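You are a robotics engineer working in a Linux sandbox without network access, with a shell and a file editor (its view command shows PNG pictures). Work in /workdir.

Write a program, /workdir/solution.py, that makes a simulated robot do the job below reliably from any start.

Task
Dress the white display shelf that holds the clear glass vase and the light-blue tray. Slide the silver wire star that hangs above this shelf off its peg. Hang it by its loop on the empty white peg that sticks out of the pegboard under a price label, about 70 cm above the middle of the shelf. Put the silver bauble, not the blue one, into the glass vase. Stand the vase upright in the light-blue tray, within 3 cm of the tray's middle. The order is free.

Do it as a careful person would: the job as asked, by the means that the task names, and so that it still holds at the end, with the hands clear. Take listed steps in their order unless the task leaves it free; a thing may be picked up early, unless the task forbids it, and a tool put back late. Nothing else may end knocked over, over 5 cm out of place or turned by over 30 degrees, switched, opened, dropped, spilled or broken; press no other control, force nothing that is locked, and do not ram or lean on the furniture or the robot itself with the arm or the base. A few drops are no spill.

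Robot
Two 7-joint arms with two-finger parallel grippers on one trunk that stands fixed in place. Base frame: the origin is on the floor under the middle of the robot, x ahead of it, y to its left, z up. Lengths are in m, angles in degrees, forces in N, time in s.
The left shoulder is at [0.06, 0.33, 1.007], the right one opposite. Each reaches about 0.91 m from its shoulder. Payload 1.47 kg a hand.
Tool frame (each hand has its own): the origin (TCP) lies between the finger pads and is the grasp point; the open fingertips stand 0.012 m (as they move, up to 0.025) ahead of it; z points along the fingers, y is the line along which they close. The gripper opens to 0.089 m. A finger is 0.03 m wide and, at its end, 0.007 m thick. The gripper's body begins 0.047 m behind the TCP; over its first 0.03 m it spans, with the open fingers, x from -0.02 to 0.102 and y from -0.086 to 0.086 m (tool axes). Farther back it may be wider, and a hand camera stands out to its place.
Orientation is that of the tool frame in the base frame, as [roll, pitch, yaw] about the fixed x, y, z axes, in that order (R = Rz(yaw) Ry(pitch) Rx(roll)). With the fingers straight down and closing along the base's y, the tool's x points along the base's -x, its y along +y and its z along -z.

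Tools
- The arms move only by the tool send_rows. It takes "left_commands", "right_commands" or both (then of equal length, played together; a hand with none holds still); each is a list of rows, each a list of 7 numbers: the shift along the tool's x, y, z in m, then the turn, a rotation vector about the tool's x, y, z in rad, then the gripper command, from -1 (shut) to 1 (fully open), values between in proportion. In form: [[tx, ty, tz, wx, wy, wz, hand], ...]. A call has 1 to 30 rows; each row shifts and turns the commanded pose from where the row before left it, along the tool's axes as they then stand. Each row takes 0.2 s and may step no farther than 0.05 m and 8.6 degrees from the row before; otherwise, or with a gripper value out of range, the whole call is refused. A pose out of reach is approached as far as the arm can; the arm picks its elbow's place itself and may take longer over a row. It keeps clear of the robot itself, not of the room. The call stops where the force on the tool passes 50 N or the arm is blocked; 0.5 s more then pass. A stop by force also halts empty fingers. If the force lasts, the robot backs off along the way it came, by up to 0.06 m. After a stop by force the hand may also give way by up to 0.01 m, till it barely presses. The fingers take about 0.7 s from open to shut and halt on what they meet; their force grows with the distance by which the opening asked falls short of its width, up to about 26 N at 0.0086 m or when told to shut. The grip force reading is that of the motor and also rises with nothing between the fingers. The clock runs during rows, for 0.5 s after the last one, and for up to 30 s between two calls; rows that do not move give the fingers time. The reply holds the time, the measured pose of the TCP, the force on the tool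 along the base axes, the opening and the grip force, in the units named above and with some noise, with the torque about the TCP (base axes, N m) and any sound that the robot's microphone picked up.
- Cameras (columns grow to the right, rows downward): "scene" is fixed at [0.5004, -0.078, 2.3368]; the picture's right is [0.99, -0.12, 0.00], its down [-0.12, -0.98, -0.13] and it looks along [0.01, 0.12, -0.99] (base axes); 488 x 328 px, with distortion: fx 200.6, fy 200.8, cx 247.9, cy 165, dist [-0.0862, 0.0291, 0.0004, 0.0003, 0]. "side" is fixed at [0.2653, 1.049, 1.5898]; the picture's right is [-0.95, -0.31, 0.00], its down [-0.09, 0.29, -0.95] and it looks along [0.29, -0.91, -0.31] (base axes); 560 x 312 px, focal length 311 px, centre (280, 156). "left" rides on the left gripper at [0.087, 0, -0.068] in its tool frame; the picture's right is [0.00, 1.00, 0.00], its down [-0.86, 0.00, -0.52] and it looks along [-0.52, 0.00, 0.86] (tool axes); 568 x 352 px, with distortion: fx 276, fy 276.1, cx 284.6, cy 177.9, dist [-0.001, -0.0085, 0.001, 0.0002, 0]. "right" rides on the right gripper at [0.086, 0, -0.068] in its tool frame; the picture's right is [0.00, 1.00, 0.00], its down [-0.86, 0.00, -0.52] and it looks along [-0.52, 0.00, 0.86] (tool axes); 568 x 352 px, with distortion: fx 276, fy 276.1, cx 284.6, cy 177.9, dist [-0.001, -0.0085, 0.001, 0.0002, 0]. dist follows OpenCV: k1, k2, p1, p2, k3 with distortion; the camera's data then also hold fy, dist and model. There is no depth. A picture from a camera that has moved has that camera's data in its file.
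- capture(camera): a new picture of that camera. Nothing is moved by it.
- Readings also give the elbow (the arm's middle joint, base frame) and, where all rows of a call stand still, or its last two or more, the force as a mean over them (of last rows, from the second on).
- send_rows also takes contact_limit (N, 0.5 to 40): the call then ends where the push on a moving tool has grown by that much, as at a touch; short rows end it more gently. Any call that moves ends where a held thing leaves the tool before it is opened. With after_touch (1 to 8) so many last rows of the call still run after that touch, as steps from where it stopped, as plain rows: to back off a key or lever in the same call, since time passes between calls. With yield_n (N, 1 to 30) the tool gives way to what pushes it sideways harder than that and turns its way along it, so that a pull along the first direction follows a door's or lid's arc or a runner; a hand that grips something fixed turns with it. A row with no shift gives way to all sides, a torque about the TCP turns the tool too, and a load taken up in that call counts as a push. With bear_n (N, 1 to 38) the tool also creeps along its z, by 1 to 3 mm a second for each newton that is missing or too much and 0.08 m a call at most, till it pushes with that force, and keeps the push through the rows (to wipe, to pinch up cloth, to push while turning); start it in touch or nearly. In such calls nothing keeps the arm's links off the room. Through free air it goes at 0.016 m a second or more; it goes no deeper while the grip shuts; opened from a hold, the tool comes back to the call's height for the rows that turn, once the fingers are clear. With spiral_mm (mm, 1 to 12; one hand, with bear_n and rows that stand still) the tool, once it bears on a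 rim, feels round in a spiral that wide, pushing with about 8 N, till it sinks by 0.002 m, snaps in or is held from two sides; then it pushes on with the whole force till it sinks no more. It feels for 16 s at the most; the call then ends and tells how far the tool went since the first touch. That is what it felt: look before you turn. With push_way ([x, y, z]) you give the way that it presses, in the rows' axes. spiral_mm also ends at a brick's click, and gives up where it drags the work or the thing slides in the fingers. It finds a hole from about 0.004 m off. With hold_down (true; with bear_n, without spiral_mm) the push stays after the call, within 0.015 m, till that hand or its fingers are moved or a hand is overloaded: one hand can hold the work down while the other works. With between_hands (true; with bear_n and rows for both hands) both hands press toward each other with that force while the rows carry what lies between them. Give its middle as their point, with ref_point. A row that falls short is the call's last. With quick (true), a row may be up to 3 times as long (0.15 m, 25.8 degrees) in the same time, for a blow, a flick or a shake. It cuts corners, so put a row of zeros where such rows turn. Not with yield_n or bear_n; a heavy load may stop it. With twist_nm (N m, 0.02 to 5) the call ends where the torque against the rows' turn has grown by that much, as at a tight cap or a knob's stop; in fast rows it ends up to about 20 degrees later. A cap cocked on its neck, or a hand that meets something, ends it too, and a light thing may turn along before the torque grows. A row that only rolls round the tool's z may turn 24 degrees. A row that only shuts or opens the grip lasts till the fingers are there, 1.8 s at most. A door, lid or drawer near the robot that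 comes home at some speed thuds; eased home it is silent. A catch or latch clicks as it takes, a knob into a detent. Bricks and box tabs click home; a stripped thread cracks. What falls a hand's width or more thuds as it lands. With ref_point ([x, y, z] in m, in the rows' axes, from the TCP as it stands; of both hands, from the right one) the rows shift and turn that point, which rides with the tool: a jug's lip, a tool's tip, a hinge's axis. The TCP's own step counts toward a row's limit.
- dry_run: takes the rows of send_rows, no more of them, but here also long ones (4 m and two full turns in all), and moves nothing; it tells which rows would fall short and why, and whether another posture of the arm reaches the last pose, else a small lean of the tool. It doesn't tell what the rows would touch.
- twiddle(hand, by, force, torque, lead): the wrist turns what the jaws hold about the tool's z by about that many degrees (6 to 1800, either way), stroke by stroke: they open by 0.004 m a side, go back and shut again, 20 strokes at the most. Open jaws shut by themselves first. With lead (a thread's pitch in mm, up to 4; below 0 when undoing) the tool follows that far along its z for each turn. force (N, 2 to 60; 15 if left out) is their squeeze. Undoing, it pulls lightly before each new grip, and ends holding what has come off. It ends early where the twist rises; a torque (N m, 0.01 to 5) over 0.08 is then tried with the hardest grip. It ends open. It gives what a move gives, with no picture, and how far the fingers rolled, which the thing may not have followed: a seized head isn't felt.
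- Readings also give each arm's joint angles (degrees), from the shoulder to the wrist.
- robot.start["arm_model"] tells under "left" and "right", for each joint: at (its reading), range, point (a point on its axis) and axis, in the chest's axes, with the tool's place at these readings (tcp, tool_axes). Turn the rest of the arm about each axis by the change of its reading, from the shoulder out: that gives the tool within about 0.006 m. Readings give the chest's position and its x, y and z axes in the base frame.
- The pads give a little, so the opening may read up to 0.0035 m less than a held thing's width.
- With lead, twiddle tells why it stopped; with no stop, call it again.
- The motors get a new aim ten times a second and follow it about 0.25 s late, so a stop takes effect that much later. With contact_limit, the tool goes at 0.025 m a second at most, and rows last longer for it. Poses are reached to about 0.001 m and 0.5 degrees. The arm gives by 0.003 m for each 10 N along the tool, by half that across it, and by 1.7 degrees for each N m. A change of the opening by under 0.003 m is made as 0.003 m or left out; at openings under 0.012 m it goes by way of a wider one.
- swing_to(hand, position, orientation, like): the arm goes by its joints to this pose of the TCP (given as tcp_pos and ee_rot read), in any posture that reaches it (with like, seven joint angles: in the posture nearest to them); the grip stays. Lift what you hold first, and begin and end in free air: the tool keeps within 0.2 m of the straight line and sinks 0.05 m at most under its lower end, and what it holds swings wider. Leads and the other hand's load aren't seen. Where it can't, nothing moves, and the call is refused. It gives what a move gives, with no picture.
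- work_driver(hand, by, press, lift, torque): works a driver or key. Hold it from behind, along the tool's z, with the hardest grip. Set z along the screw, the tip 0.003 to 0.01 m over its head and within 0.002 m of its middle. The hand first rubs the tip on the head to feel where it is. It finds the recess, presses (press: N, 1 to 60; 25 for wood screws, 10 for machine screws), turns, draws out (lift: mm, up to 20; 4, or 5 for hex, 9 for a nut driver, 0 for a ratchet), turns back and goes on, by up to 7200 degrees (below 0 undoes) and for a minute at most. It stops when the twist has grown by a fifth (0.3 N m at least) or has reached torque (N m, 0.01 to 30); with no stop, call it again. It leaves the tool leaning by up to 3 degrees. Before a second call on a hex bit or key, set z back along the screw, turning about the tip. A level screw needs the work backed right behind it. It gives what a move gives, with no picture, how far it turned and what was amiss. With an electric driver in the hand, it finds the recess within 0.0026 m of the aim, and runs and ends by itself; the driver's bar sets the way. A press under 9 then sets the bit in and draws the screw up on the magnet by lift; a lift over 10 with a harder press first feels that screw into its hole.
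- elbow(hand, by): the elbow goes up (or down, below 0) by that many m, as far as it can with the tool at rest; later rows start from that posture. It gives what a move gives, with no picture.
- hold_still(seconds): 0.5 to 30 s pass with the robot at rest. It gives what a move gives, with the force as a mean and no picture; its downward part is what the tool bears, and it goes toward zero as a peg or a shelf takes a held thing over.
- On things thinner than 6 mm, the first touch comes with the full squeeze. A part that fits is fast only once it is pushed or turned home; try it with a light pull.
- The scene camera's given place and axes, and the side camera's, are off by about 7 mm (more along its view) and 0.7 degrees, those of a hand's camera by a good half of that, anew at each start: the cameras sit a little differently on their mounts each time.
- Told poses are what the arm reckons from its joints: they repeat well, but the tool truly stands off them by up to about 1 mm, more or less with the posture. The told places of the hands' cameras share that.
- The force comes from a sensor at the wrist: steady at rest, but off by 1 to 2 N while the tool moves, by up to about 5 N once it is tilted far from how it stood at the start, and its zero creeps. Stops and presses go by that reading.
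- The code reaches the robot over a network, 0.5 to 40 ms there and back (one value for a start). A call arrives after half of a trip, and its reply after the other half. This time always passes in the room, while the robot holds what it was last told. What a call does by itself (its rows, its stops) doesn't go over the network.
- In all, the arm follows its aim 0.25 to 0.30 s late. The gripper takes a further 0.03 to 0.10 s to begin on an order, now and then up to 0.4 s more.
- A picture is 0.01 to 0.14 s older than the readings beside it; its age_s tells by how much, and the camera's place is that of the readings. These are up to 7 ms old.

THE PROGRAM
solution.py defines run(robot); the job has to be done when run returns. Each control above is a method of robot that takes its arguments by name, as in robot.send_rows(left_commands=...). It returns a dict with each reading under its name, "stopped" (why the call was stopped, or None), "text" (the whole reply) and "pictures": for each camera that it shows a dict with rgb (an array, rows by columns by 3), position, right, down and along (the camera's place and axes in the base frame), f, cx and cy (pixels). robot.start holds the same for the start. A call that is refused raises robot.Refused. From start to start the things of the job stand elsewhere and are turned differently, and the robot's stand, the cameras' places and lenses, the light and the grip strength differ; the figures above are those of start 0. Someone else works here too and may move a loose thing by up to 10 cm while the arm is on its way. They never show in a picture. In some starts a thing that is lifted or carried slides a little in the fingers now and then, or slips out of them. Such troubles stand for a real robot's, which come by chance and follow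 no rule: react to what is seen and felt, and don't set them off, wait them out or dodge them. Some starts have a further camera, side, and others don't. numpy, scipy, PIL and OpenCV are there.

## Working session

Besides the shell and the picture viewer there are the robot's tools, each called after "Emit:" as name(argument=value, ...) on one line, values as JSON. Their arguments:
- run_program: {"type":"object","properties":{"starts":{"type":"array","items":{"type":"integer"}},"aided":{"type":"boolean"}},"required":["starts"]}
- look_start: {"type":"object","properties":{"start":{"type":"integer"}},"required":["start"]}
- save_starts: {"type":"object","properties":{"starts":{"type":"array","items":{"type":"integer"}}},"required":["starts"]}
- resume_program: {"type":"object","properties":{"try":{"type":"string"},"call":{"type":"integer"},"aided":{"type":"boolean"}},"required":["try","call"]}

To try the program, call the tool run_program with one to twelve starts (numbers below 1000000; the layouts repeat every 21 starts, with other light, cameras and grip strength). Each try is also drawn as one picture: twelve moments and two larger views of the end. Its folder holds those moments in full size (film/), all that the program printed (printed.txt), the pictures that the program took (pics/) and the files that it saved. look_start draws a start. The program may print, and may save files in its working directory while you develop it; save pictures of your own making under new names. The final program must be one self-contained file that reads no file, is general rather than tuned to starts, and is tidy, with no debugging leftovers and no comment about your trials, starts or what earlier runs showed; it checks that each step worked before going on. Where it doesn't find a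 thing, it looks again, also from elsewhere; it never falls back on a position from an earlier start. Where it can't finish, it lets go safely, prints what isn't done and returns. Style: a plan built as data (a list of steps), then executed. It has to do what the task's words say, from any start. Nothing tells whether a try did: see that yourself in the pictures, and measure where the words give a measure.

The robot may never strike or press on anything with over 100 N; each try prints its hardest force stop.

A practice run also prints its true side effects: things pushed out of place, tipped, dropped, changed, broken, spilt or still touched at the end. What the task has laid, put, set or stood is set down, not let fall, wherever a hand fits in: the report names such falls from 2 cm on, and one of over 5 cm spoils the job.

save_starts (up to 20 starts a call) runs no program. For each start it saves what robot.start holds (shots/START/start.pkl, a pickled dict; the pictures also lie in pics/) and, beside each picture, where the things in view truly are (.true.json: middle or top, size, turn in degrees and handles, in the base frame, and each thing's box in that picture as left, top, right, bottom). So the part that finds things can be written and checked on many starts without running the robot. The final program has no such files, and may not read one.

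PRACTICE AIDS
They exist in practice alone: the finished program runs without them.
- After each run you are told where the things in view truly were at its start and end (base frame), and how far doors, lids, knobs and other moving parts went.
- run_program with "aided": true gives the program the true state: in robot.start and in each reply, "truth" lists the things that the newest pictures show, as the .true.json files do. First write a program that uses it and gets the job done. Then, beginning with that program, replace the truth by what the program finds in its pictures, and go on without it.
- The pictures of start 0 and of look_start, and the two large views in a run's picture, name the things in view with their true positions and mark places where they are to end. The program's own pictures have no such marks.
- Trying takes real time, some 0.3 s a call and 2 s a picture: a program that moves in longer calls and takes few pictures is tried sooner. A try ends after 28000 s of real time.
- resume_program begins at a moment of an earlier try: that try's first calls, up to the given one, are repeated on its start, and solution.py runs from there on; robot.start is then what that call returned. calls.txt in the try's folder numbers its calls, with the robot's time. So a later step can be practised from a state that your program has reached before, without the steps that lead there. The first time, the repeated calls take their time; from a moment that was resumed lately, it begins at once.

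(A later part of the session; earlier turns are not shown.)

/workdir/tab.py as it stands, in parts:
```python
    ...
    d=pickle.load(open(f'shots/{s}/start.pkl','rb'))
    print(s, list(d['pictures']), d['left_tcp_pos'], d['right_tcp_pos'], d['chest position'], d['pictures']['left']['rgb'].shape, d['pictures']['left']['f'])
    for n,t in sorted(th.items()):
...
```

View /workdir/v/all_right.png

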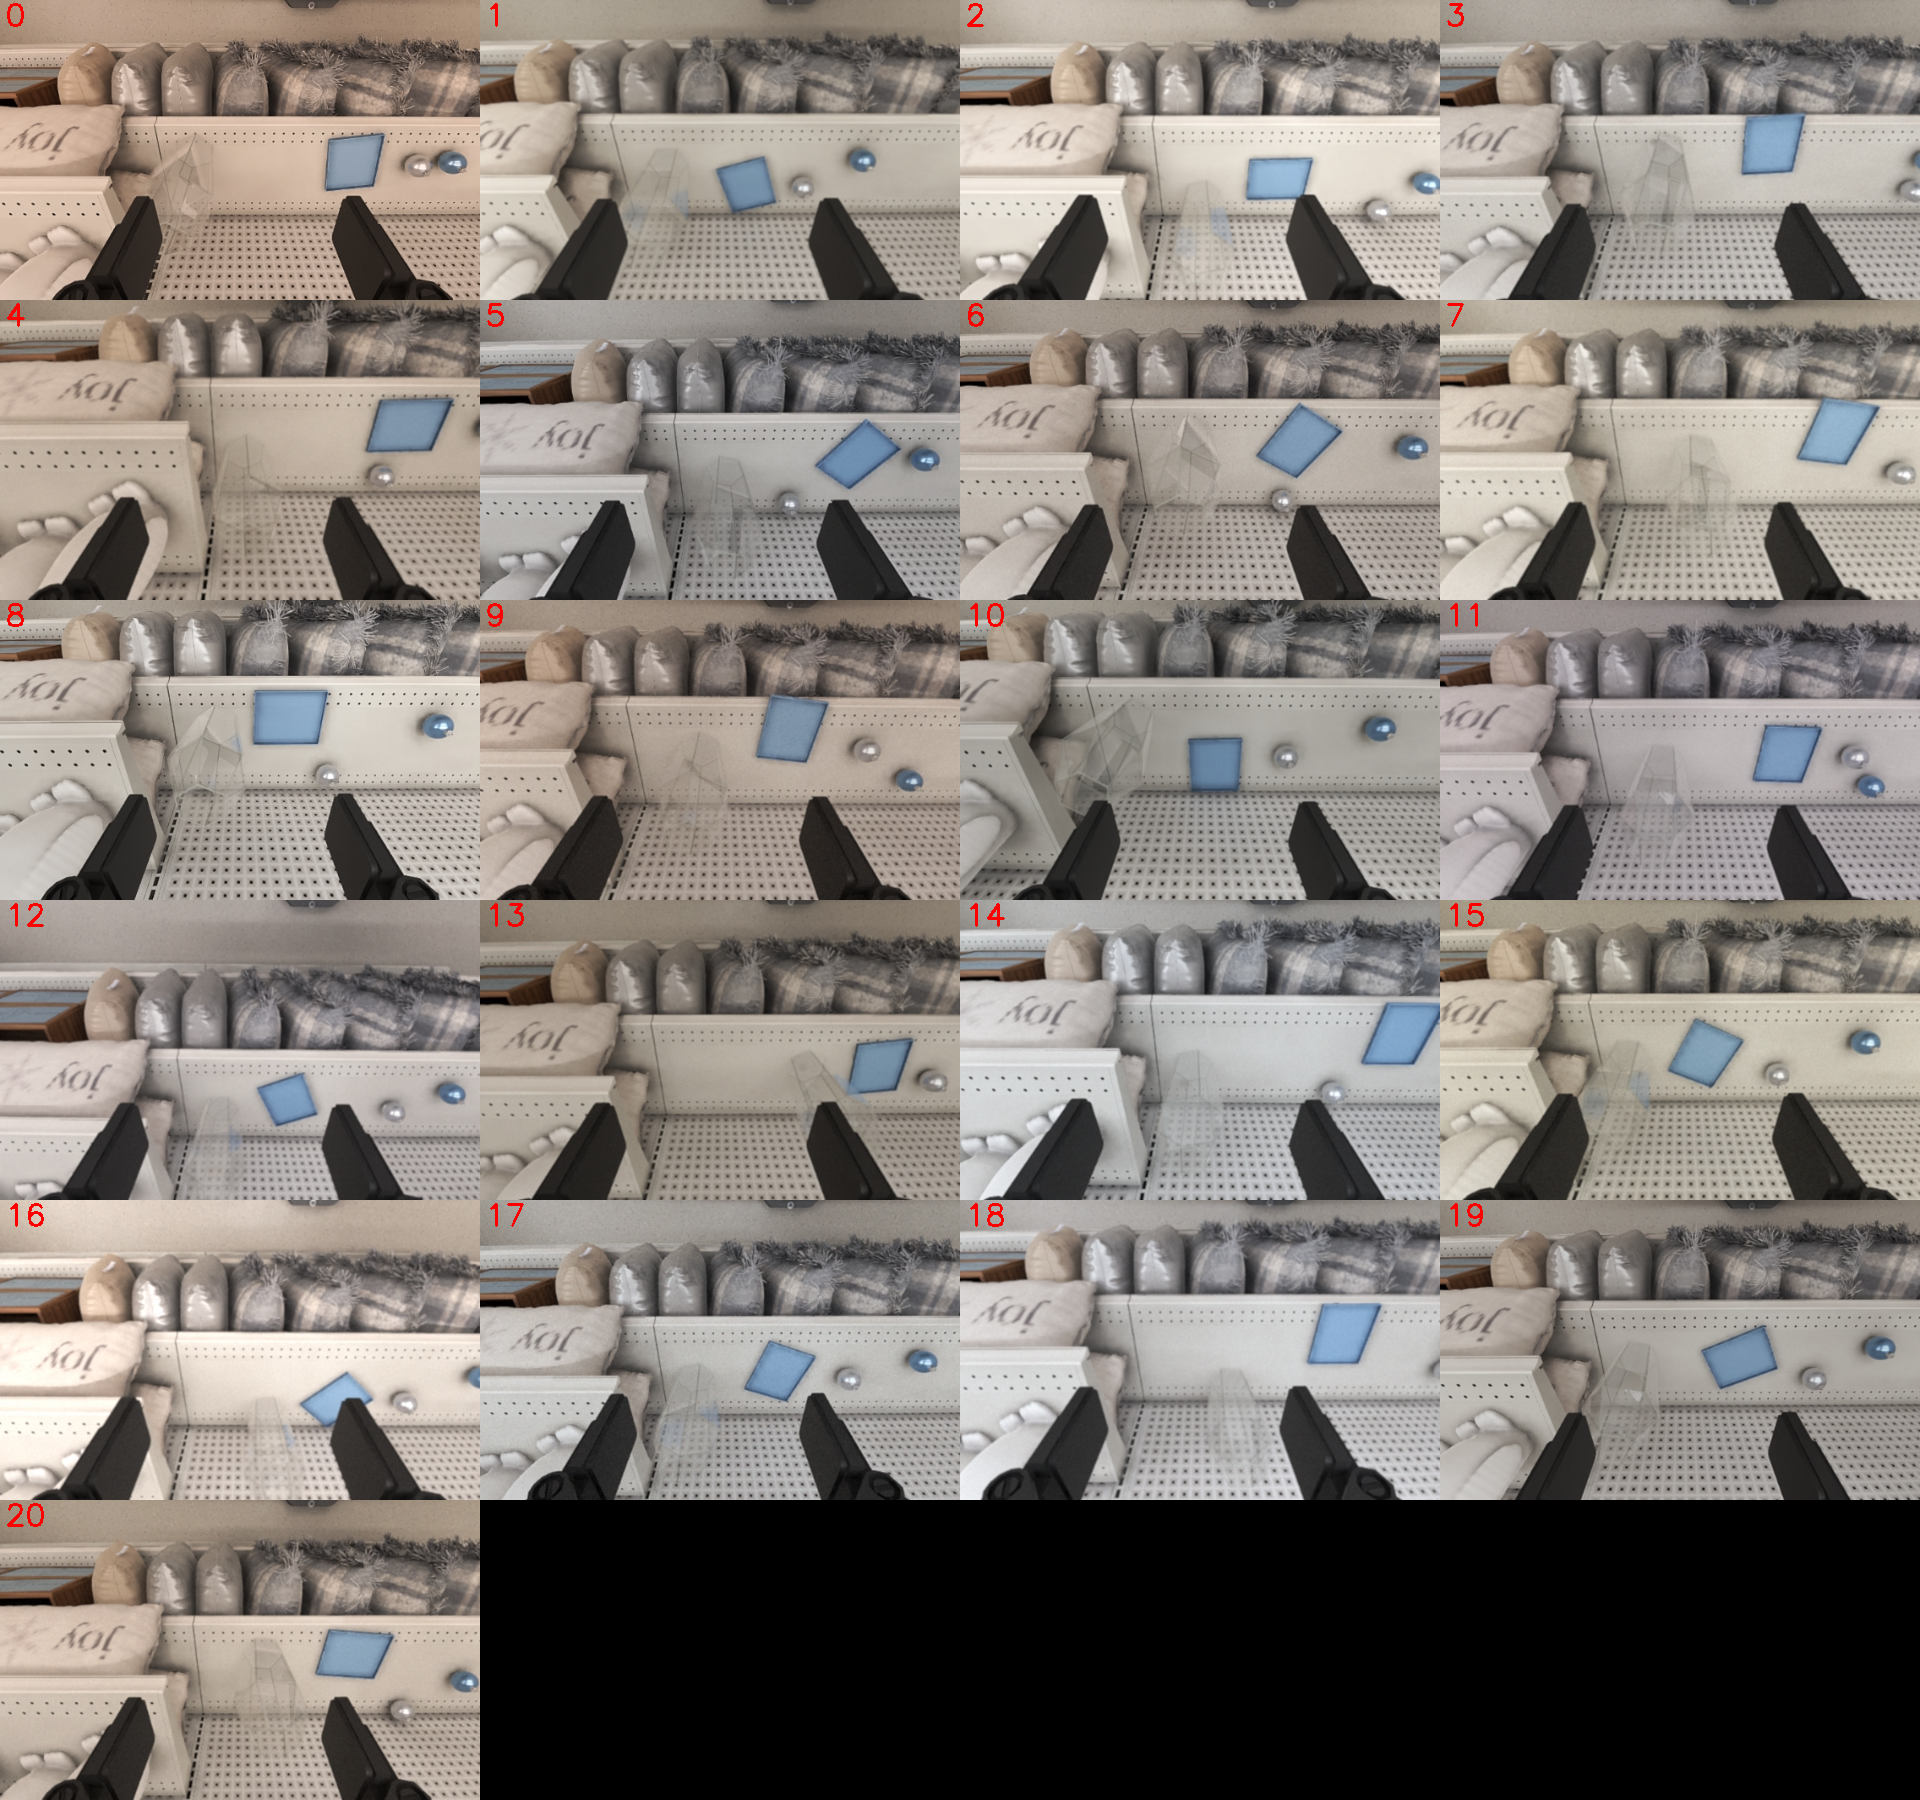

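View /workdir/v/all_side.png

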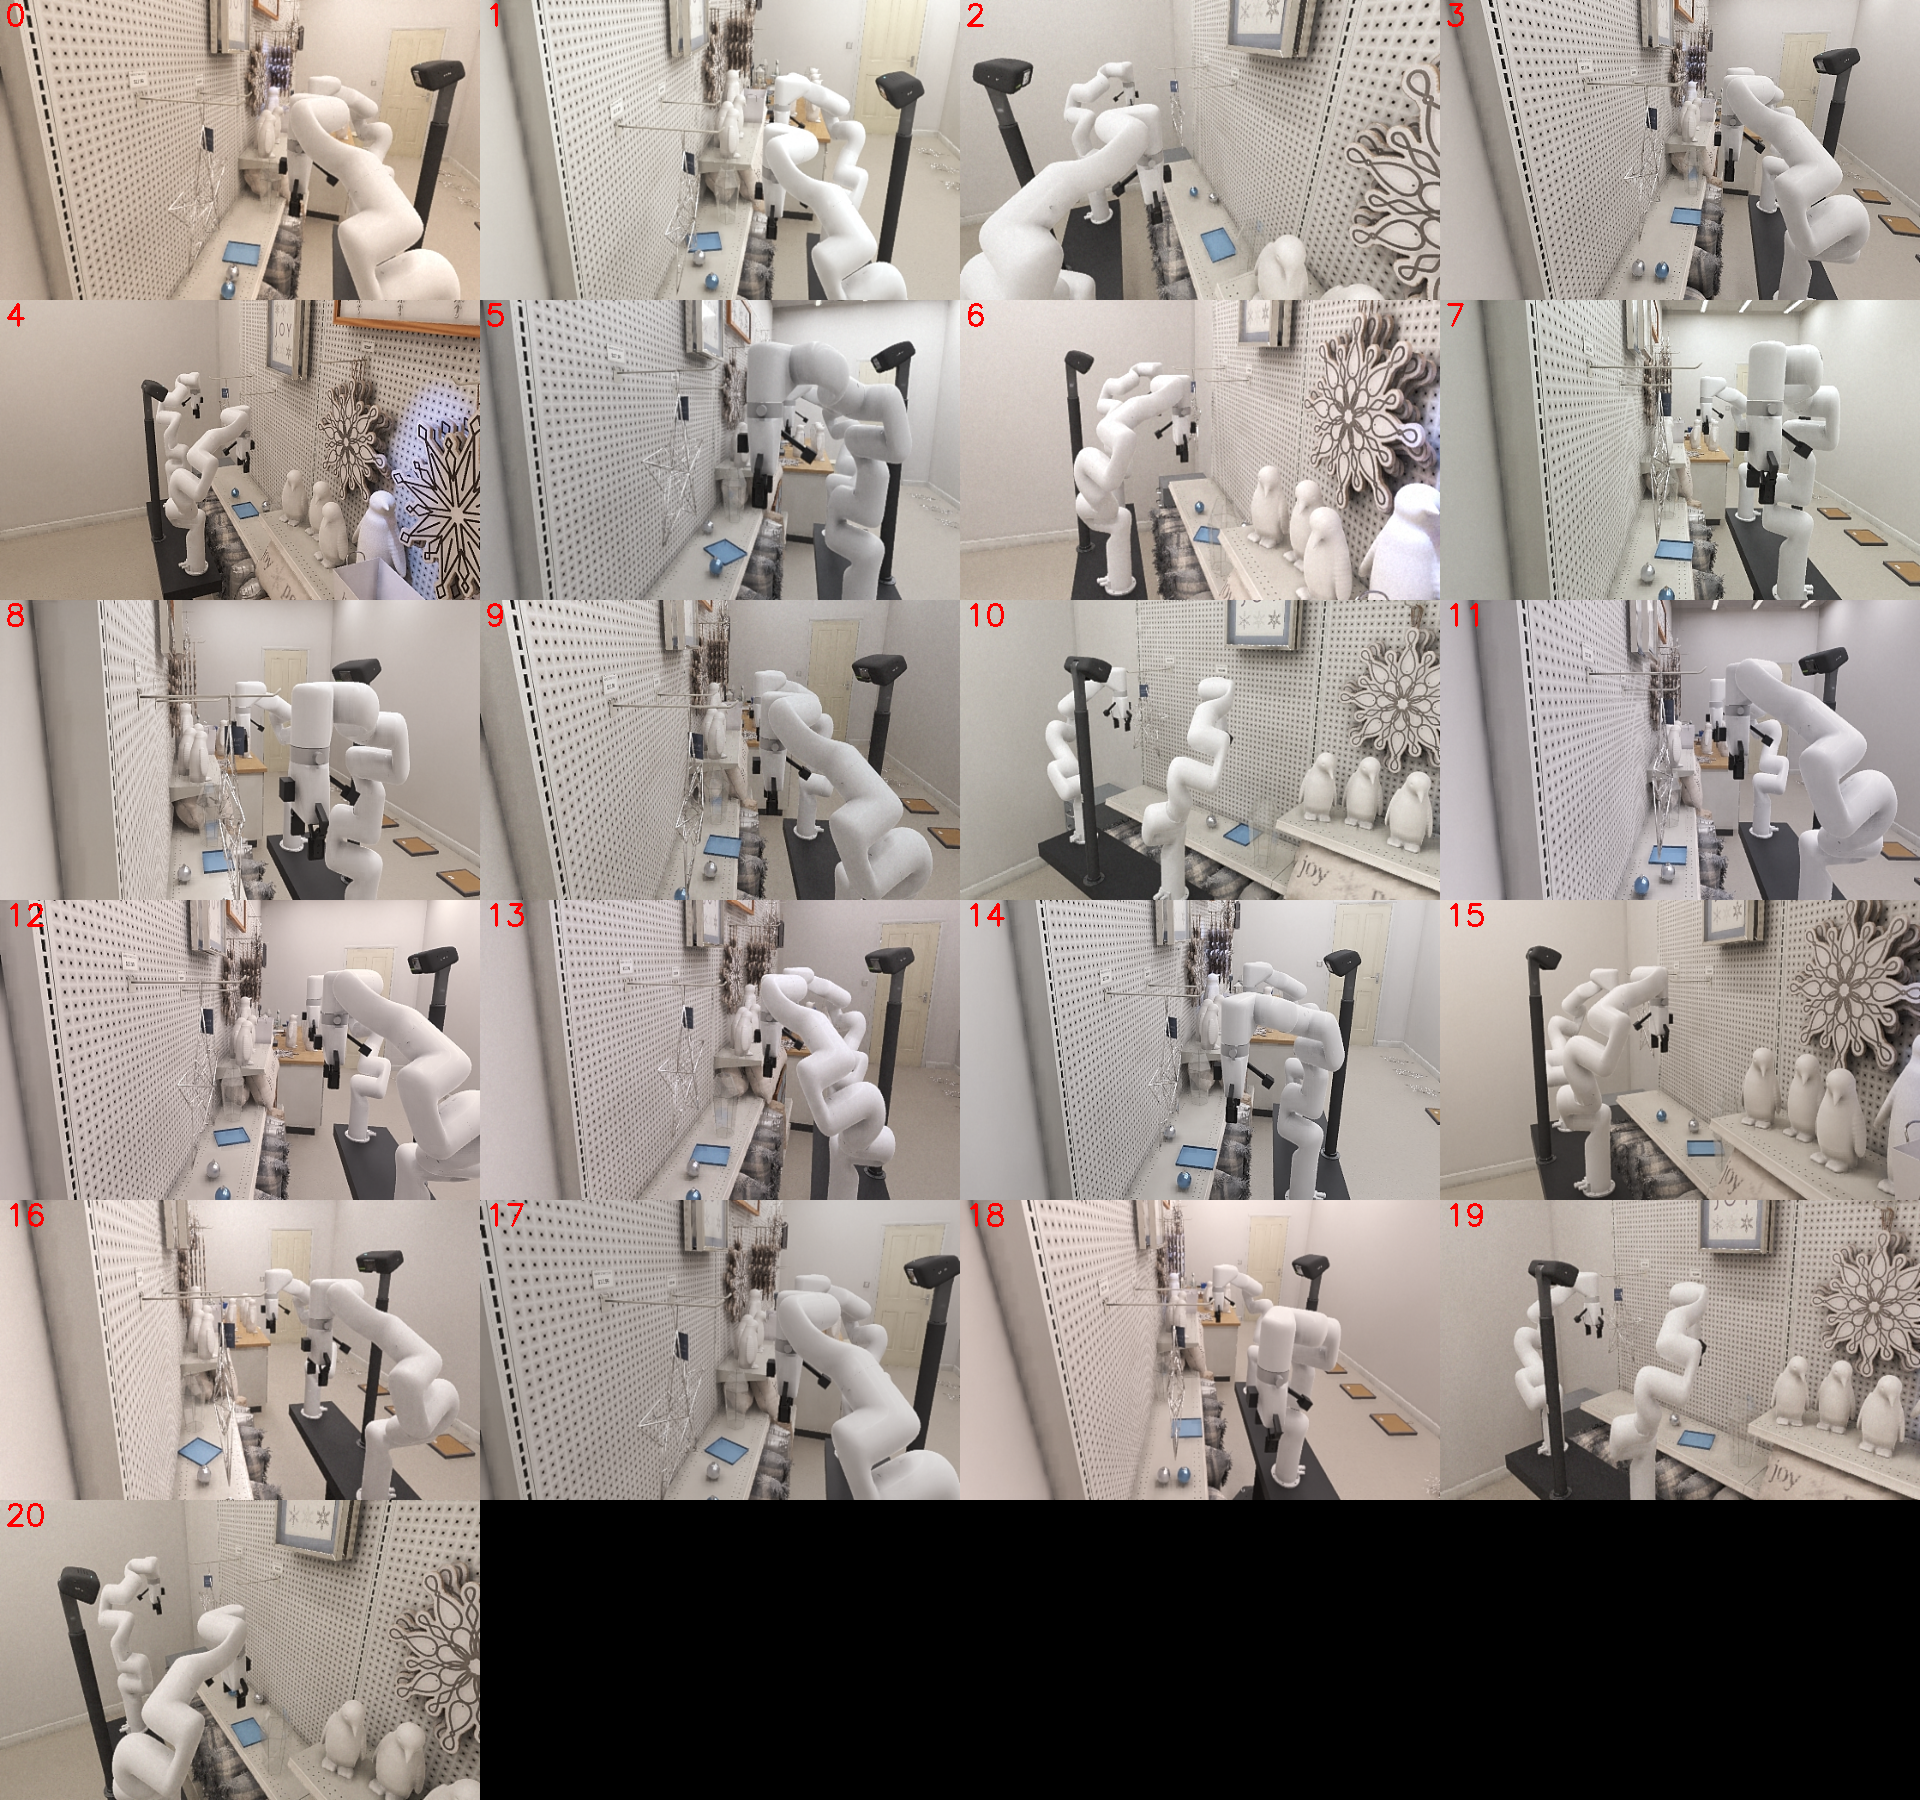

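```bash
cd /workdir; python3 -c "
import cv2,numpy as np
a=cv2.imread('shots/0/pics/000_side.png'); cv2.imwrite('v/a.png',cv2.resize(a[50:312,130:400],None,fx=4,fy=4,interpolation=cv2.INTER_CUBIC))
import pickle
for s in range(21):
    d=pickle.load(open(f'shots/{s}/start.pkl','rb'))
    print(s,d['left_ee_rot'],d['left_joint angles'],d['right_joint angles'],[ (p['rgb'].shape[:2],p['f']) for p in d['pictures'].values()], d['pictures']['scene']['position'], d['pictures']['side']['position'])
"
```

```text
0 [-179.9, 0.0, 179.8] [87.2, -51.2, -32.7, 97.0, -30.9, 125.0, -133.9] [60.4, -40.2, -28.5, 99.2, -20.0, 116.0, -151.2] [((328, 488), 200.6), ((352, 568), 276.0), ((352, 568), 276.0), ((312, 560), 311.4)] [ 0.5004 -0.078   2.3368] [0.2653 1.049  1.5898]
1 [-179.9, 0.0, 180.0] [87.1, -51.3, -32.7, 97.0, -31.0, 125.1, -133.8] [60.4, -40.2, -28.5, 99.1, -20.0, 116.0, -151.2] [((328, 488), 237.6), ((352, 568), 276.0), ((352, 568), 276.0), ((312, 560), 428.6)] [ 0.3929 -0.3075  2.2719] [0.3004 1.3057 1.8088]
2 [-180.0, 0.0, 180.0] [-49.4, -6.6, 0.0, 80.0, 0.0, 106.6, 130.6] [60.4, -40.2, -28.5, 99.2, -20.1, 116.0, -151.2] [((328, 488), 240.5), ((352, 568), 276.0), ((352, 568), 276.0), ((312, 560), 255.0)] [ 0.4486 -0.1235  2.3211] [ 0.2812 -0.8829  1.658 ]
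3 [180.0, -0.1, 179.9] [87.1, -51.3, -32.7, 97.1, -30.9, 125.1, -133.9] [60.4, -40.2, -28.5, 99.1, -20.1, 116.0, -151.2] [((328, 488), 273.2), ((352, 568), 276.0), ((352, 568), 276.0), ((312, 560), 272.7)] [ 0.7085 -0.0755  2.2906] [0.3449 1.0812 1.55  ]
4 [180.0, 0.0, -179.9] [-54.6, -6.7, 0.2, 80.1, 0.0, 106.6, 125.7] [60.4, -40.2, -28.5, 99.1, -20.0, 116.0, -151.2] [((328, 488), 217.9), ((352, 568), 276.0), ((352, 568), 276.0), ((312, 560), 428.6)] [ 0.4265 -0.1254  2.3175] [-0.2508 -1.9908  1.9393]
5 [-179.9, -0.1, -179.9] [-47.6, -6.5, -0.1, 80.0, 0.0, 106.7, 132.4] [60.4, -40.1, -28.5, 99.1, -20.1, 116.0, -151.2] [((328, 488), 216.8), ((352, 568), 276.0), ((352, 568), 276.0), ((312, 560), 313.7)] [ 0.498  -0.0342  2.3228] [0.2596 1.1936 1.4139]
6 [-180.0, 0.0, 180.0] [-43.3, -6.6, -0.4, 79.9, -0.1, 106.6, 136.4] [60.4, -40.1, -28.5, 99.2, -20.1, 116.0, -151.2] [((328, 488), 296.5), ((352, 568), 276.0), ((352, 568), 276.0), ((312, 560), 413.1)] [ 0.1711 -0.0546  2.2616] [ 0.0697 -1.676   1.6105]
7 [-180.0, -0.1, -180.0] [-52.2, -6.6, 0.2, 80.0, -0.1, 106.6, 128.0] [60.4, -40.1, -28.4, 99.2, -20.0, 116.1, -151.2] [((328, 488), 267.1), ((352, 568), 276.0), ((352, 568), 276.0), ((312, 560), 299.7)] [ 0.3922 -0.0612  2.2829] [0.4867 1.2073 1.4114]
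8 [180.0, -0.1, -180.0] [-40.6, -6.6, -0.5, 80.0, -0.1, 106.7, 139.0] [60.4, -40.2, -28.5, 99.2, -20.1, 116.0, -151.2] [((328, 488), 223.5), ((352, 568), 276.0), ((352, 568), 276.0), ((312, 560), 365.6)] [ 0.5594 -0.3469  2.2457] [0.5991 1.1614 1.5159]
9 [-179.9, 0.0, 180.0] [87.1, -51.3, -32.6, 97.0, -31.0, 125.1, -133.8] [60.3, -40.2, -28.5, 99.1, -20.0, 116.0, -151.2] [((328, 488), 277.2), ((352, 568), 276.0), ((352, 568), 276.0), ((312, 560), 337.9)] [ 0.3643 -0.2236  2.2688] [0.4054 1.0967 1.6099]
10 [-179.9, 0.0, 180.0] [87.0, -51.2, -32.6, 97.0, -30.9, 125.1, -133.8] [60.4, -40.2, -28.5, 99.2, -20.0, 116.0, -151.2] [((328, 488), 249.9), ((352, 568), 276.0), ((352, 568), 276.0), ((312, 560), 428.6)] [ 0.2491 -0.3165  2.2812] [-0.8551 -1.2883  1.6617]
11 [-179.9, 0.1, 180.0] [87.1, -51.3, -32.6, 97.0, -31.0, 125.1, -133.8] [60.4, -40.2, -28.5, 99.1, -20.0, 116.2, -151.4] [((328, 488), 235.8), ((352, 568), 276.0), ((352, 568), 276.0), ((312, 560), 316.3)] [ 0.4628 -0.1866  2.2865] [0.4645 1.1441 1.4234]
12 [-180.0, -0.1, -180.0] [87.1, -51.3, -32.7, 97.0, -31.0, 125.2, -133.8] [60.4, -40.2, -28.5, 99.1, -20.1, 115.9, -151.3] [((328, 488), 245.2), ((352, 568), 276.0), ((352, 568), 276.0), ((312, 560), 330.2)] [ 0.5371 -0.3797  2.2632] [0.4662 1.1838 1.4838]
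13 [-180.0, 0.0, -179.9] [87.0, -51.2, -32.7, 97.0, -30.9, 125.0, -133.8] [60.4, -40.1, -28.4, 99.0, -20.1, 116.1, -151.2] [((328, 488), 240.3), ((352, 568), 276.0), ((352, 568), 276.0), ((312, 560), 379.2)] [0.4122 0.1322 2.2045] [0.1813 1.4011 1.5611]
14 [-179.9, 0.0, -179.8] [-51.2, -6.4, 0.1, 79.9, 0.1, 106.7, 129.0] [60.5, -40.0, -28.5, 99.1, -20.0, 116.0, -151.1] [((328, 488), 328.5), ((352, 568), 276.0), ((352, 568), 276.0), ((312, 560), 394.1)] [0.1637 0.2823 2.289 ] [0.2346 1.513  1.6564]
15 [-179.9, 0.1, -179.9] [87.1, -51.3, -32.6, 97.0, -31.1, 125.1, -133.8] [60.4, -40.1, -28.6, 99.2, -20.0, 116.0, -151.2] [((328, 488), 231.7), ((352, 568), 276.0), ((352, 568), 276.0), ((312, 560), 428.6)] [ 0.4015 -0.2797  2.3026] [-0.2455 -1.6803  1.4877]
16 [-179.9, 0.0, -179.9] [87.0, -51.3, -32.7, 97.0, -30.9, 125.1, -133.8] [60.4, -40.3, -28.5, 99.1, -20.1, 116.0, -151.2] [((328, 488), 251.2), ((352, 568), 276.0), ((352, 568), 276.0), ((312, 560), 330.9)] [ 0.5381 -0.1407  2.2784] [0.6955 1.1879 1.576 ]
17 [-179.9, 0.1, 180.0] [87.1, -51.3, -32.6, 97.0, -31.0, 125.1, -133.8] [60.3, -40.1, -28.4, 99.0, -20.0, 116.0, -151.2] [((328, 488), 217.2), ((352, 568), 276.0), ((352, 568), 276.0), ((312, 560), 351.9)] [ 0.5549 -0.1111  2.3368] [0.2763 1.1088 1.5874]
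18 [180.0, 0.0, -180.0] [-53.6, -6.6, 0.3, 80.0, 0.0, 106.6, 126.7] [60.4, -40.2, -28.5, 99.2, -20.1, 116.0, -151.2] [((328, 488), 244.5), ((352, 568), 276.0), ((352, 568), 276.0), ((312, 560), 284.7)] [ 0.4414 -0.0994  2.2837] [0.4902 1.1687 1.6511]
19 [-179.9, 0.0, -180.0] [87.1, -51.3, -32.7, 97.0, -30.9, 125.0, -133.8] [60.4, -40.2, -28.5, 99.1, -20.1, 116.0, -151.2] [((328, 488), 218.2), ((352, 568), 276.0), ((352, 568), 276.0), ((312, 560), 428.6)] [ 0.5213 -0.1996  2.3201] [-0.7719 -1.2678  1.6509]
20 [180.0, -0.1, -180.0] [-51.8, -6.6, 0.2, 80.0, 0.0, 106.7, 128.4] [60.3, -40.2, -28.5, 99.2, -20.1, 116.0, -151.2] [((328, 488), 252.9), ((352, 568), 276.0), ((352, 568), 276.0), ((312, 560), 323.0)] [0.4515 0.0053 2.2954] [-0.0425 -1.0394  1.7617]
```

View /workdir/v/a.png

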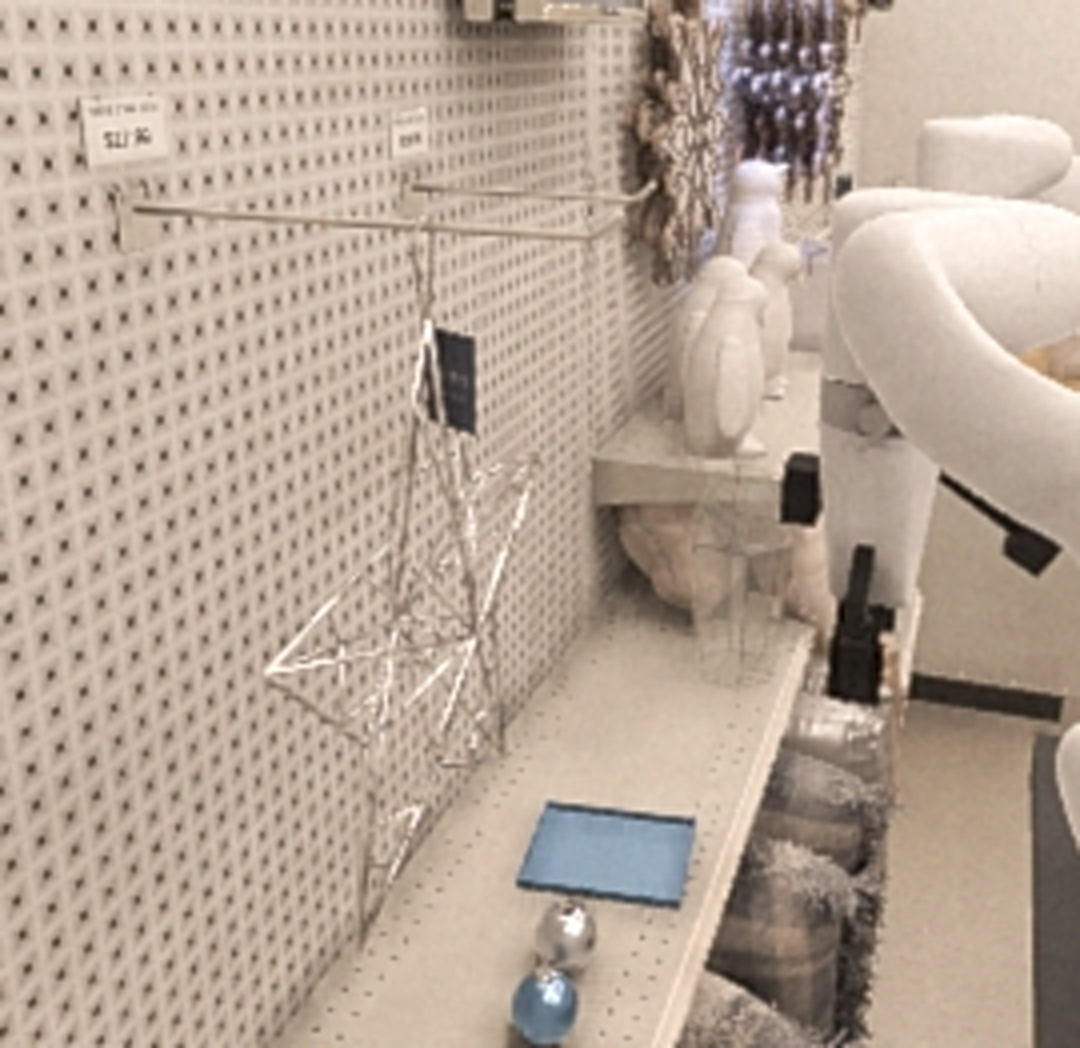

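```bash
mkdir -p /workdir/dev; cd /workdir; cat > dev/base.py <<'E'
import numpy as np, cv2, pickle, os, sys, time
from scipy.spatial.transform import Rotation as Rot

def unit(v):
    v=np.asarray(v,float); return v/np.linalg.norm(v)
def frame(z,x):
    z=unit(z); x=np.asarray(x,float); x=unit(x-z*(x@z)); return np.column_stack([x,np.cross(z,x),z])
def rpy(R): return [float(a) for a in Rot.from_matrix(R).as_euler('xyz',degrees=True)]
def cam_look(eye,target,up=(0,0,1)):
    """tool pose whose camera is at eye and looks at target, picture's up = up"""
    al=unit(np.subtract(target,eye)); up=np.asarray(up,float); dn=-unit(up-al*(up@al)); rt=np.cross(dn,al)
    C=np.column_stack([rt,dn,al]); Ct=np.array([[0,1,0],[-0.8564,0,-0.5164],[-0.5164,0,0.8564]]).T
    R=C@Ct.T; R=Rot.from_matrix(R).as_matrix()
    return np.asarray(eye)-R@np.array([0.087,0,-0.068]),R
class Rig:
    def __init__(s,robot):
        s.r=robot; s.last=robot.start; s.grip={'left':1.0,'right':1.0}; s.shots=[]
    def pose(s,h):
        return np.array(s.last[h+'_tcp_pos'],float),Rot.from_euler('xyz',s.last[h+'_ee_rot'],degrees=True).as_matrix()
    def note(s,rep):
        if 'left_tcp_pos' in rep: s.last=rep
        return rep
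    def rows(s,h,p1,R1,step=0.03,turn=7,grip=None):
        p0,R0=s.pose(h); rv=Rot.from_matrix(R0.T@R1).as_rotvec()
        n=max(1,int(np.ceil(max(np.linalg.norm(p1-p0)/step,np.degrees(np.linalg.norm(rv))/turn))))
        if grip is not None: s.grip[h]=grip
        out=[];R=R0
        for i in range(n):
            out.append([*map(float,R.T@(p1-p0)/n),*map(float,rv/n),float(s.grip[h])]); R=R@Rot.from_rotvec(rv/n).as_matrix()
        return out
    def move(s,h,p1,R1=None,step=0.03,turn=7,grip=None,**kw):
        if R1 is None: R1=s.pose(h)[1]
        rows=s.rows(h,np.array(p1,float),R1,step,turn,grip)
        for i in range(0,len(rows),30):
            rep=s.note(s.r.send_rows(**{h+'_commands':rows[i:i+30]},**kw))
            if rep['stopped']: print('STOPPED',rep['stopped']); break
        s.say(h,p1,R1)
        return rep
    def say(s,h,p1=None,R1=None):
        p,R=s.pose(h); l=s.last
        e='' if p1 is None else ' err %.4f %.1f'%(np.linalg.norm(p-p1),np.degrees(Rot.from_matrix(R.T@R1).magnitude()))
        print(h,'t',l['clock'],p,l[h+'_ee_rot'],'q',l[h+'_joint angles'],'F',l[h+'_force'],'T',l[h+'_ft_torque'],'w',l[h+'_gripper_width'],l[h+'_grasp_force'],e)
    def swing(s,h,p,R,like=None):
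        kw={} if like is None else {'like':list(map(float,like))}
        try: rep=s.note(s.r.swing_to(hand=h,position=[float(a) for a in p],orientation=rpy(R),**kw))
        except s.r.Refused as e: print('REFUSED',e); return None
        s.say(h,p,R); return rep
    def shot(s,cam,name=''):
        rep=s.r.capture(camera=cam); s.note(rep); p=dict(rep['pictures'][cam]); p['name']=name; p['cam']=cam
        p['truth']=rep.get('truth'); p['state']={k:v for k,v in s.last.items() if k not in('pictures','text','arm_model','truth')}
        s.shots.append(p); return p
    def dump(s):
        pickle.dump(s.shots,open('shots.pkl','wb'))
E
cat > dev/e1.py <<'E'
def run(robot):
    g=Rig(robot)
    print(os.getcwd(), os.listdir('.'), os.path.exists('/workdir/dev/base.py'))
    print(robot.start.get('truth'))
    t0=time.time()
    # left: fingers forward, camera below
    R=frame([1,0,0],[0,0,-1])
    rep=g.move('left',[0.33,0.384,1.3],R)
    print(list(rep.keys()), list(rep['pictures'].keys())); print(rep['text']); print(time.time()-t0)
    r=robot.capture(camera='left'); print(list(r.keys())); print(r['text']); print(time.time()-t0)
    g.shot('left')
    g.move('left',[0.42,0.384,1.40],R); g.shot('left')
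    g.move('left',[0.52,0.384,1.40],R); g.shot('left'); g.shot('side')
    g.move('left',[0.40,0.384,1.38],R)
    p,R2=cam_look([0.42,0.22,1.36],[0.596,0.384,1.45],up=(0,0,-1)); g.move('left',p,R2); g.shot('left')
    p,R2=cam_look([0.40,0.15,1.36],[0.69,-0.011,1.45],up=(0,0,-1)); g.move('left',p,R2); g.shot('left')
    p,R2=cam_look([0.40,-0.011,1.34],[0.69,-0.011,1.45],up=(0,0,-1)); g.move('left',p,R2); g.shot('left')
    p,R2=cam_look([0.25,0.384,1.25],[0.6,0.384,1.27],up=(0,0,-1)); g.move('left',p,R2); g.shot('left')
    # right: vase
    D=frame([0,0,-1],[-1,0,0])
    g.move('right',[0.45,-0.455,1.2],D); g.shot('right')
    g.move('right',[0.557,-0.44,1.15],D); g.shot('right')
    p,R2=cam_look([0.557,-0.44,1.25],[0.557,-0.455,0.76],up=(-1,0,0)); g.move('right',p,R2); g.shot('right')
    g.move('right',[0.35,-0.40,1.2],D)
    p,R2=cam_look([0.3,-0.40,1.1],[0.557,-0.455,0.9],up=(0,0,-1)); g.move('right',p,R2); g.shot('right')
    g.dump(); print(time.time()-t0)
E
cat dev/base.py dev/e1.py > solution.py
```

```text
(no output)
```

Emit:
run_program(starts=[0], aided=true)

```text
start 0: the program ran to its end; ended at 28 s after 26 calls; force stops 0; side effects: none; picture: runs/003_start0/film.png
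truly, at the start (base frame, m): wire star middle [0.596, 0.384, 1.275], turned -90.0 degrees; picture peg top [0.69, -0.011, 1.458], turned -90.0 degrees; round bauble middle [0.59, 0.142, 0.797], turned 109.0 degrees; vase top [0.557, -0.455, 0.772], turned 169.0 degrees; faceted glass vase middle [0.557, -0.455, 0.904], turned 169.0 degrees; weighing tray floor top [0.599, -0.022, 0.762], turned 7.0 degrees
truly, at the end (base frame, m): wire star middle [0.596, 0.384, 1.275], turned -90.0 degrees; picture peg top [0.69, -0.011, 1.458], turned -90.0 degrees; round bauble middle [0.59, 0.142, 0.797], turned 109.0 degrees; vase top [0.557, -0.455, 0.772], turned 169.0 degrees; faceted glass vase middle [0.557, -0.455, 0.904], turned 169.0 degrees; weighing tray floor top [0.599, -0.022, 0.762], turned 7.0 degrees; small glitter penguin middle [0.624, -0.663, 1.138], turned -60.0 degrees
, -20.1, 116.0, -151.2]
right_elbow: [0.0061, -0.476, 1.261]
left joints allow a turn about the tool's z of: [40.0, -310.0]
chest position: [0.0, -0.0002, 1.0067]
chest axes: [[1.0, 0.0, 0.0], [0.0, 1.0, 0.0], [0.0, 0.0, 1.0]]
3.112858772277832
['stopped', 'text', 'taken', 'truth', 'pictures']
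taken
3.6378424167633057
left t 5.0 [0.42   0.3841 1.4009] [-121.5, 89.8, -121.5] q [91.6, -89.0, -17.9, 132.8, -103.5, 78.2, -134.3] F [0.9, -1.0, -0.2] T [0.02, -0.03, 0.15] w 0.0887 0.0  err 0.0009 0.2
left t 6.6 [0.5199 0.3847 1.3991] [102.9, 90.0, 103.0] q [98.7, -85.4, -30.7, 124.0, -115.2, 71.1, -134.9] F [1.1, -1.1, -0.1] T [0.01, -0.01, 0.19] w 0.0887 0.1  err 0.0011 0.1
left t 8.2 [0.4002 0.3836 1.3799] [58.4, 90.0, 58.5] q [89.2, -93.1, -16.2, 138.2, -101.8, 78.7, -133.9] F [1.0, -0.8, -0.2] T [0.0, -0.03, 0.15] w 0.0887 0.0  err 0.0005 0.1
left t 10.2 [0.4806 0.277  1.4331] [-178.4, 79.4, -135.1] q [92.0, -27.2, -29.3, 96.8, -97.3, 107.0, -104.2] F [0.6, -0.9, -0.2] T [0.05, -0.01, 0.15] w 0.0887 0.1  err 0.0005 0.5
left t 13.0 [0.4768 0.1067 1.424 ] [179.2, 73.6, 149.8] q [117.7, -57.7, -33.4, 105.1, -85.0, 67.9, -137.0] F [1.1, -0.1, -0.3] T [-0.01, 0.02, -0.05] w 0.0887 0.0  err 0.0016 0.7
left t 14.7 [ 0.4824 -0.0119  1.4138] [179.2, 79.8, 179.4] q [120.7, -18.7, -46.7, 91.2, -90.0, 75.7, -104.9] F [0.5, -0.7, -0.4] T [0.02, -0.03, 0.09] w 0.0887 0.0  err 0.0010 0.3
left t 18.3 [0.3512 0.3842 1.2939] [-179.9, 62.6, 180.0] q [94.3, -89.7, -6.4, 133.1, -77.9, 107.7, -133.4] F [0.8, -1.0, -0.1] T [0.06, 0.04, 0.11] w 0.0887 0.1  err 0.0014 0.4
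right t 20.1 [ 0.4502 -0.4536  1.2001] [180.0, -0.1, -179.9] q [82.7, -38.2, -59.8, 83.7, -35.6, 113.4, -166.6] F [0.0, 0.3, 0.0] T [-0.03, 0.0, -0.01] w 0.0887 0.0  err 0.0014 0.1
right t 21.5 [ 0.5573 -0.4413  1.15  ] [180.0, -0.1, -180.0] q [110.1, -37.3, -85.9, 72.3, -39.0, 106.6, -167.7] F [-0.3, -0.1, 0.3] T [0.02, -0.04, 0.0] w 0.0887 0.1  err 0.0013 0.1
right t 22.9 [ 0.5737 -0.4426  1.1484] [-179.2, -13.5, 179.7] q [150.3, -49.0, -97.7, 28.5, -61.4, 135.4, -175.4] F [-0.1, -0.1, -0.1] T [0.0, -0.01, 0.0] w 0.0887 0.2  err 0.0227 17.6
right t 25.9 [ 0.3507 -0.3994  1.2   ] [179.9, 0.1, 179.9] q [86.3, -59.1, -36.3, 99.3, -39.4, 126.7, -140.5] F [0.2, -0.1, 0.1] T [0.02, 0.03, 0.0] w 0.0887 0.0  err 0.0009 0.2
right t 27.5 [ 0.4035 -0.4211  1.069 ] [-179.7, 21.7, 168.2] q [75.3, -82.9, -40.2, 136.3, -64.2, 103.3, -128.9] F [-0.2, -0.1, 0.5] T [0.03, 0.02, 0.01] w 0.0887 0.1  err 0.0011 0.3
33.50683236122131
```

```bash
cd /workdir; ls -R runs/003_start0 | head -70; head -40 runs/003_start0/printed.txt | cut -c1-400; cat runs/003_start0/calls.txt | cut -c1-200
```

```text
runs/003_start0:
calls.txt
film
film.png
pics
printed.txt
shots.pkl
solution.py

runs/003_start0/film:
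00_0s.png
01_0s.png
02_5s.png
03_5s.png
04_10s.png
05_10s.png
06_18s.png
07_18s.png
08_26s.png
09_26s.png
10_28s.png
11_28s.png

runs/003_start0/pics:
000_left.json
000_left.png
000_right.json
000_right.png
000_scene.json
000_scene.png
000_side.json
000_side.png
002_left.json
002_left.png
003_left.json
003_left.png
006_left.json
006_left.png
008_left.json
008_left.png
009_side.json
009_side.png
013_left.json
013_left.png
015_left.json
015_left.png
017_left.json
017_left.png
020_left.json
020_left.png
022_right.json
022_right.png
024_right.json
024_right.png
026_right.json
026_right.png
030_right.json
030_right.png
/workdir/runs/003_start0 ['.link', 'solution.py', 'printed.txt', 'pics'] True
[{'name': 'wire star', 'centre': [0.596, 0.384, 1.275], 'size': [0.394, 0.066, 0.44], 'yaw': -90.0, 'tilt': 1, 'foot_top_z': [1.052, 1.498]}, {'name': 'picture peg', 'top': [0.69, -0.011, 1.458], 'size': [0.04, 0.22], 'yaw': -90.0}, {'name': 'round bauble', 'centre': [0.59, 0.142, 0.797], 'size': [0.06, 0.06, 0.075], 'yaw': 109.0, 'tilt': 0, 'foot_top_z': [0.76, 0.835]}, {'name': 'vase', 'top': [0
left t 3.4 [0.3303 0.3841 1.2997] [92.9, 90.0, 92.8] q [83.3, -111.0, -7.9, 156.0, -92.4, 82.0, -135.1] F [0.9, -1.2, -0.4] T [0.0, -0.06, 0.18] w 0.0887 0.1  err 0.0004 0.1
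['stopped', 'text', 'clock', 'left_tcp_pos', 'left_ee_rot', 'left_force', 'left_ft_torque', 'left_gripper_width', 'left_grasp_force', 'left_joint angles', 'left_elbow', 'right_tcp_pos', 'right_ee_rot', 'right_force', 'right_ft_torque', 'right_gripper_width', 'right_grasp_force', 'right_joint angles', 'right_elbow', "left joints allow a turn about the tool's z of", 'chest position', 'chest axes', '
clock: 3.4
left_tcp_pos: [0.3303, 0.3841, 1.2997]
left_ee_rot: [92.9, 90.0, 92.8]
left_force: [0.9, -1.2, -0.4]
left_ft_torque: [0.0, -0.06, 0.18]
left_gripper_width: 0.0887
left_grasp_force: 0.1
left_joint angles: [83.3, -111.0, -7.9, 156.0, -92.4, 82.0, -135.1]
left_elbow: [0.0331, 0.6211, 0.9509]
right_tcp_pos: [0.3271, -0.3301, 1.2294]
right_ee_rot: [180.0, 0.0, -180.0]
right_force: [-0.1, -0.2, -0.1]
right_ft_torque: [0.02, -0.01, -0.01]
right_gripper_width: 0.0887
right_grasp_force: 0.2
right_joint angles: [60.4, -40.2, -28.5, 99.2, -20.1, 116.0, -151.2]
right_elbow: [0.0061, -0.476, 1.261]
left joints allow a turn about the tool's z of: [40.0, -310.0]
chest position: [0.0, -0.0002, 1.0067]
chest axes: [[1.0, 0.0, 0.0], [0.0, 1.0, 0.0], [0.0, 0.0, 1.0]]
3.112858772277832
['stopped', 'text', 'taken', 'truth', 'pictures']
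taken
3.6378424167633057
left t 5.0 [0.42   0.3841 1.4009] [-121.5, 89.8, -121.5] q [91.6, -89.0, -17.9, 132.8, -103.5, 78.2, -134.3] F [0.9, -1.0, -0.2] T [0.02, -0.03, 0.15] w 0.0887 0.0  err 0.0009 0.2
left t 6.6 [0.5199 0.3847 1.3991] [102.9, 90.0, 103.0] q [98.7, -85.4, -30.7, 124.0, -115.2, 71.1, -134.9] F [1.1, -1.1, -0.1] T [0.01, -0.01, 0.19] w 0.0887 0.1  err 0.0011 0.1
left t 8.2 [0.4002 0.3836 1.3799] [58.4, 90.0, 58.5] q [89.2, -93.1, -16.2, 138.2, -101.8, 78.7, -133.9] F [1.0, -0.8, -0.2] T [0.0, -0.03, 0.15] w 0.0887 0.0  err 0.0005 0.1
left t 10.2 [0.4806 0.277  1.4331] [-178.4, 79.4, -135.1] q [92.0, -27.2, -29.3, 96.8, -97.3, 107.0, -104.2] F [0.6, -0.9, -0.2] T [0.05, -0.01, 0.15] w 0.0887 0.1  err 0.0005 0.5
left t 13.0 [0.4768 0.1067 1.424 ] [179.2, 73.6, 149.8] q [117.7, -57.7, -33.4, 105.1, -85.0, 67.9, -137.0] F [1.1, -0.1, -0.3] T [-0.01, 0.02, -0.05] w 0.0887 0.0  err 0.0016 0.7
left t 14.7 [ 0.4824 -0.0119  1.4138] [179.2, 79.8, 179.4] q [120.7, -18.7, -46.7, 91.2, -90.0, 75.7, -104.9] F [0.5, -0.7, -0.4] T [0.02, -0.03, 0.09] w 0.0887 0.0  err 0.0010 0.3
left t 18.3 [0.3512 0.3842 1.2939] [-179.9, 62.6, 180.0] q [94.3, -89.7, -6.4, 133.1, -77.9, 107.7, -133.4] F [0.8, -1.0, -0.1] T [0.06, 0.04, 0.11] w 0.0887 0.1  err 0.0014 0.4
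right t 20.1 [ 0.4502 -0.4536  1.2001] [180.0, -0.1, -179.9] q [82.7, -38.2, -59.8, 83.7, -35.6, 113.4, -166.6] F [0.0, 0.3, 0.0] T [-0.03, 0.0, -0.01] w 0.0887 0.0  err 0.0014 0.1
right t 21.5 [ 0.5573 -0.4413  1.15  ] [180.0, -0.1, -180.0] q [110.1, -37.3, -85.9, 72.3, -39.0, 106.6, -167.7] F [-0.3, -0.1, 0.3] T [0.02, -0.04, 0.0] w 0.0887 0.1  err 0.0013 0.1
right t 22.9 [ 0.5737 -0.4426  1.1484] [-179.2, -13.5, 179.7] q [150.3, -49.0, -97.7, 28.5, -61.4, 135.4, -175.4] F [-0.1, -0.1, -0.1] T [0.0, -0.01, 0.0] w 0.0887 0.2  err 0.0227 17.6
right t 25.9 [ 0.3507 -0.3994  1.2   ] [179.9, 0.1, 179.9] q [86.3, -59.1, -36.3, 99.3, -39.4, 126.7, -140.5] F [0.2, -0.1, 0.1] T [0.02, 0.03, 0.0] w 0.0887 0.0  err 0.0009 0.2
right t 27.5 [ 0.4035 -0.4211  1.069 ] [-179.7, 21.7, 168.2] q [75.3, -82.9, -40.2, 136.3, -64.2, 103.3, -128.9] F [-0.2, -0.1, 0.5] T [0.03, 0.02, 0.01] w 0.0887 0.1  err 0.0011 0.3
1 3.4 s send_rows
2 3.5 s capture
3 3.5 s capture
4 5.0 s send_rows
5 5.1 s capture
6 6.6 s send_rows
7 6.6 s capture
8 6.6 s capture
9 8.2 s send_rows
10 10.2 s send_rows
11 10.2 s capture
12 13.0 s send_rows
13 13.0 s capture
14 14.7 s send_rows
15 14.7 s capture
16 18.3 s send_rows
17 18.3 s capture
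18 20.1 s send_rows
19 20.1 s capture
20 21.5 s send_rows
21 21.5 s capture
22 22.9 s send_rows
23 22.9 s capture
24 25.9 s send_rows
25 27.5 s send_rows
26 27.5 s capture
```

```bash
cd /workdir; cat > dev/mont.py <<'E'
import sys,pickle,cv2,numpy as np
def mont(ims,cols=2,scale=1.5,out='v/a.png',labels=None):
    o=[]
    for i,im in enumerate(ims):
        if im.ndim==2: im=np.dstack([im]*3)
        im=cv2.resize(np.ascontiguousarray(im[...,::-1]),None,fx=scale,fy=scale,interpolation=cv2.INTER_CUBIC)
        cv2.putText(im,str(i if labels is None else labels[i]),(5,22),0,0.7,(0,0,255),2); o.append(im)
    H=max(i.shape[0] for i in o);W=max(i.shape[1] for i in o)
    o=[cv2.copyMakeBorder(i,0,H-i.shape[0],0,W-i.shape[1],0) for i in o]
    while len(o)%cols: o.append(np.zeros_like(o[0]))
    cv2.imwrite('/workdir/'+out,np.vstack([np.hstack(o[i:i+cols]) for i in range(0,len(o),cols)]))
if __name__=='__main__':
    sh=pickle.load(open(sys.argv[1]+'/shots.pkl','rb')); idx=eval(sys.argv[2]) if sys.argv[2]!='all' else range(len(sh))
    mont([sh[i]['rgb'] for i in idx],int(sys.argv[3]),float(sys.argv[4]),sys.argv[5] if len(sys.argv)>5 else 'v/a.png',labels=[f"{i} {sh[i]['name']}" for i in idx])
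E
python3 dev/mont.py runs/003_start0 "[0,1,2,4,5,7]" 2 1.7;  python3 dev/mont.py runs/003_start0 "[8,9,10,11]" 2 1.7 v/b.png
```

```text
(no output)
```

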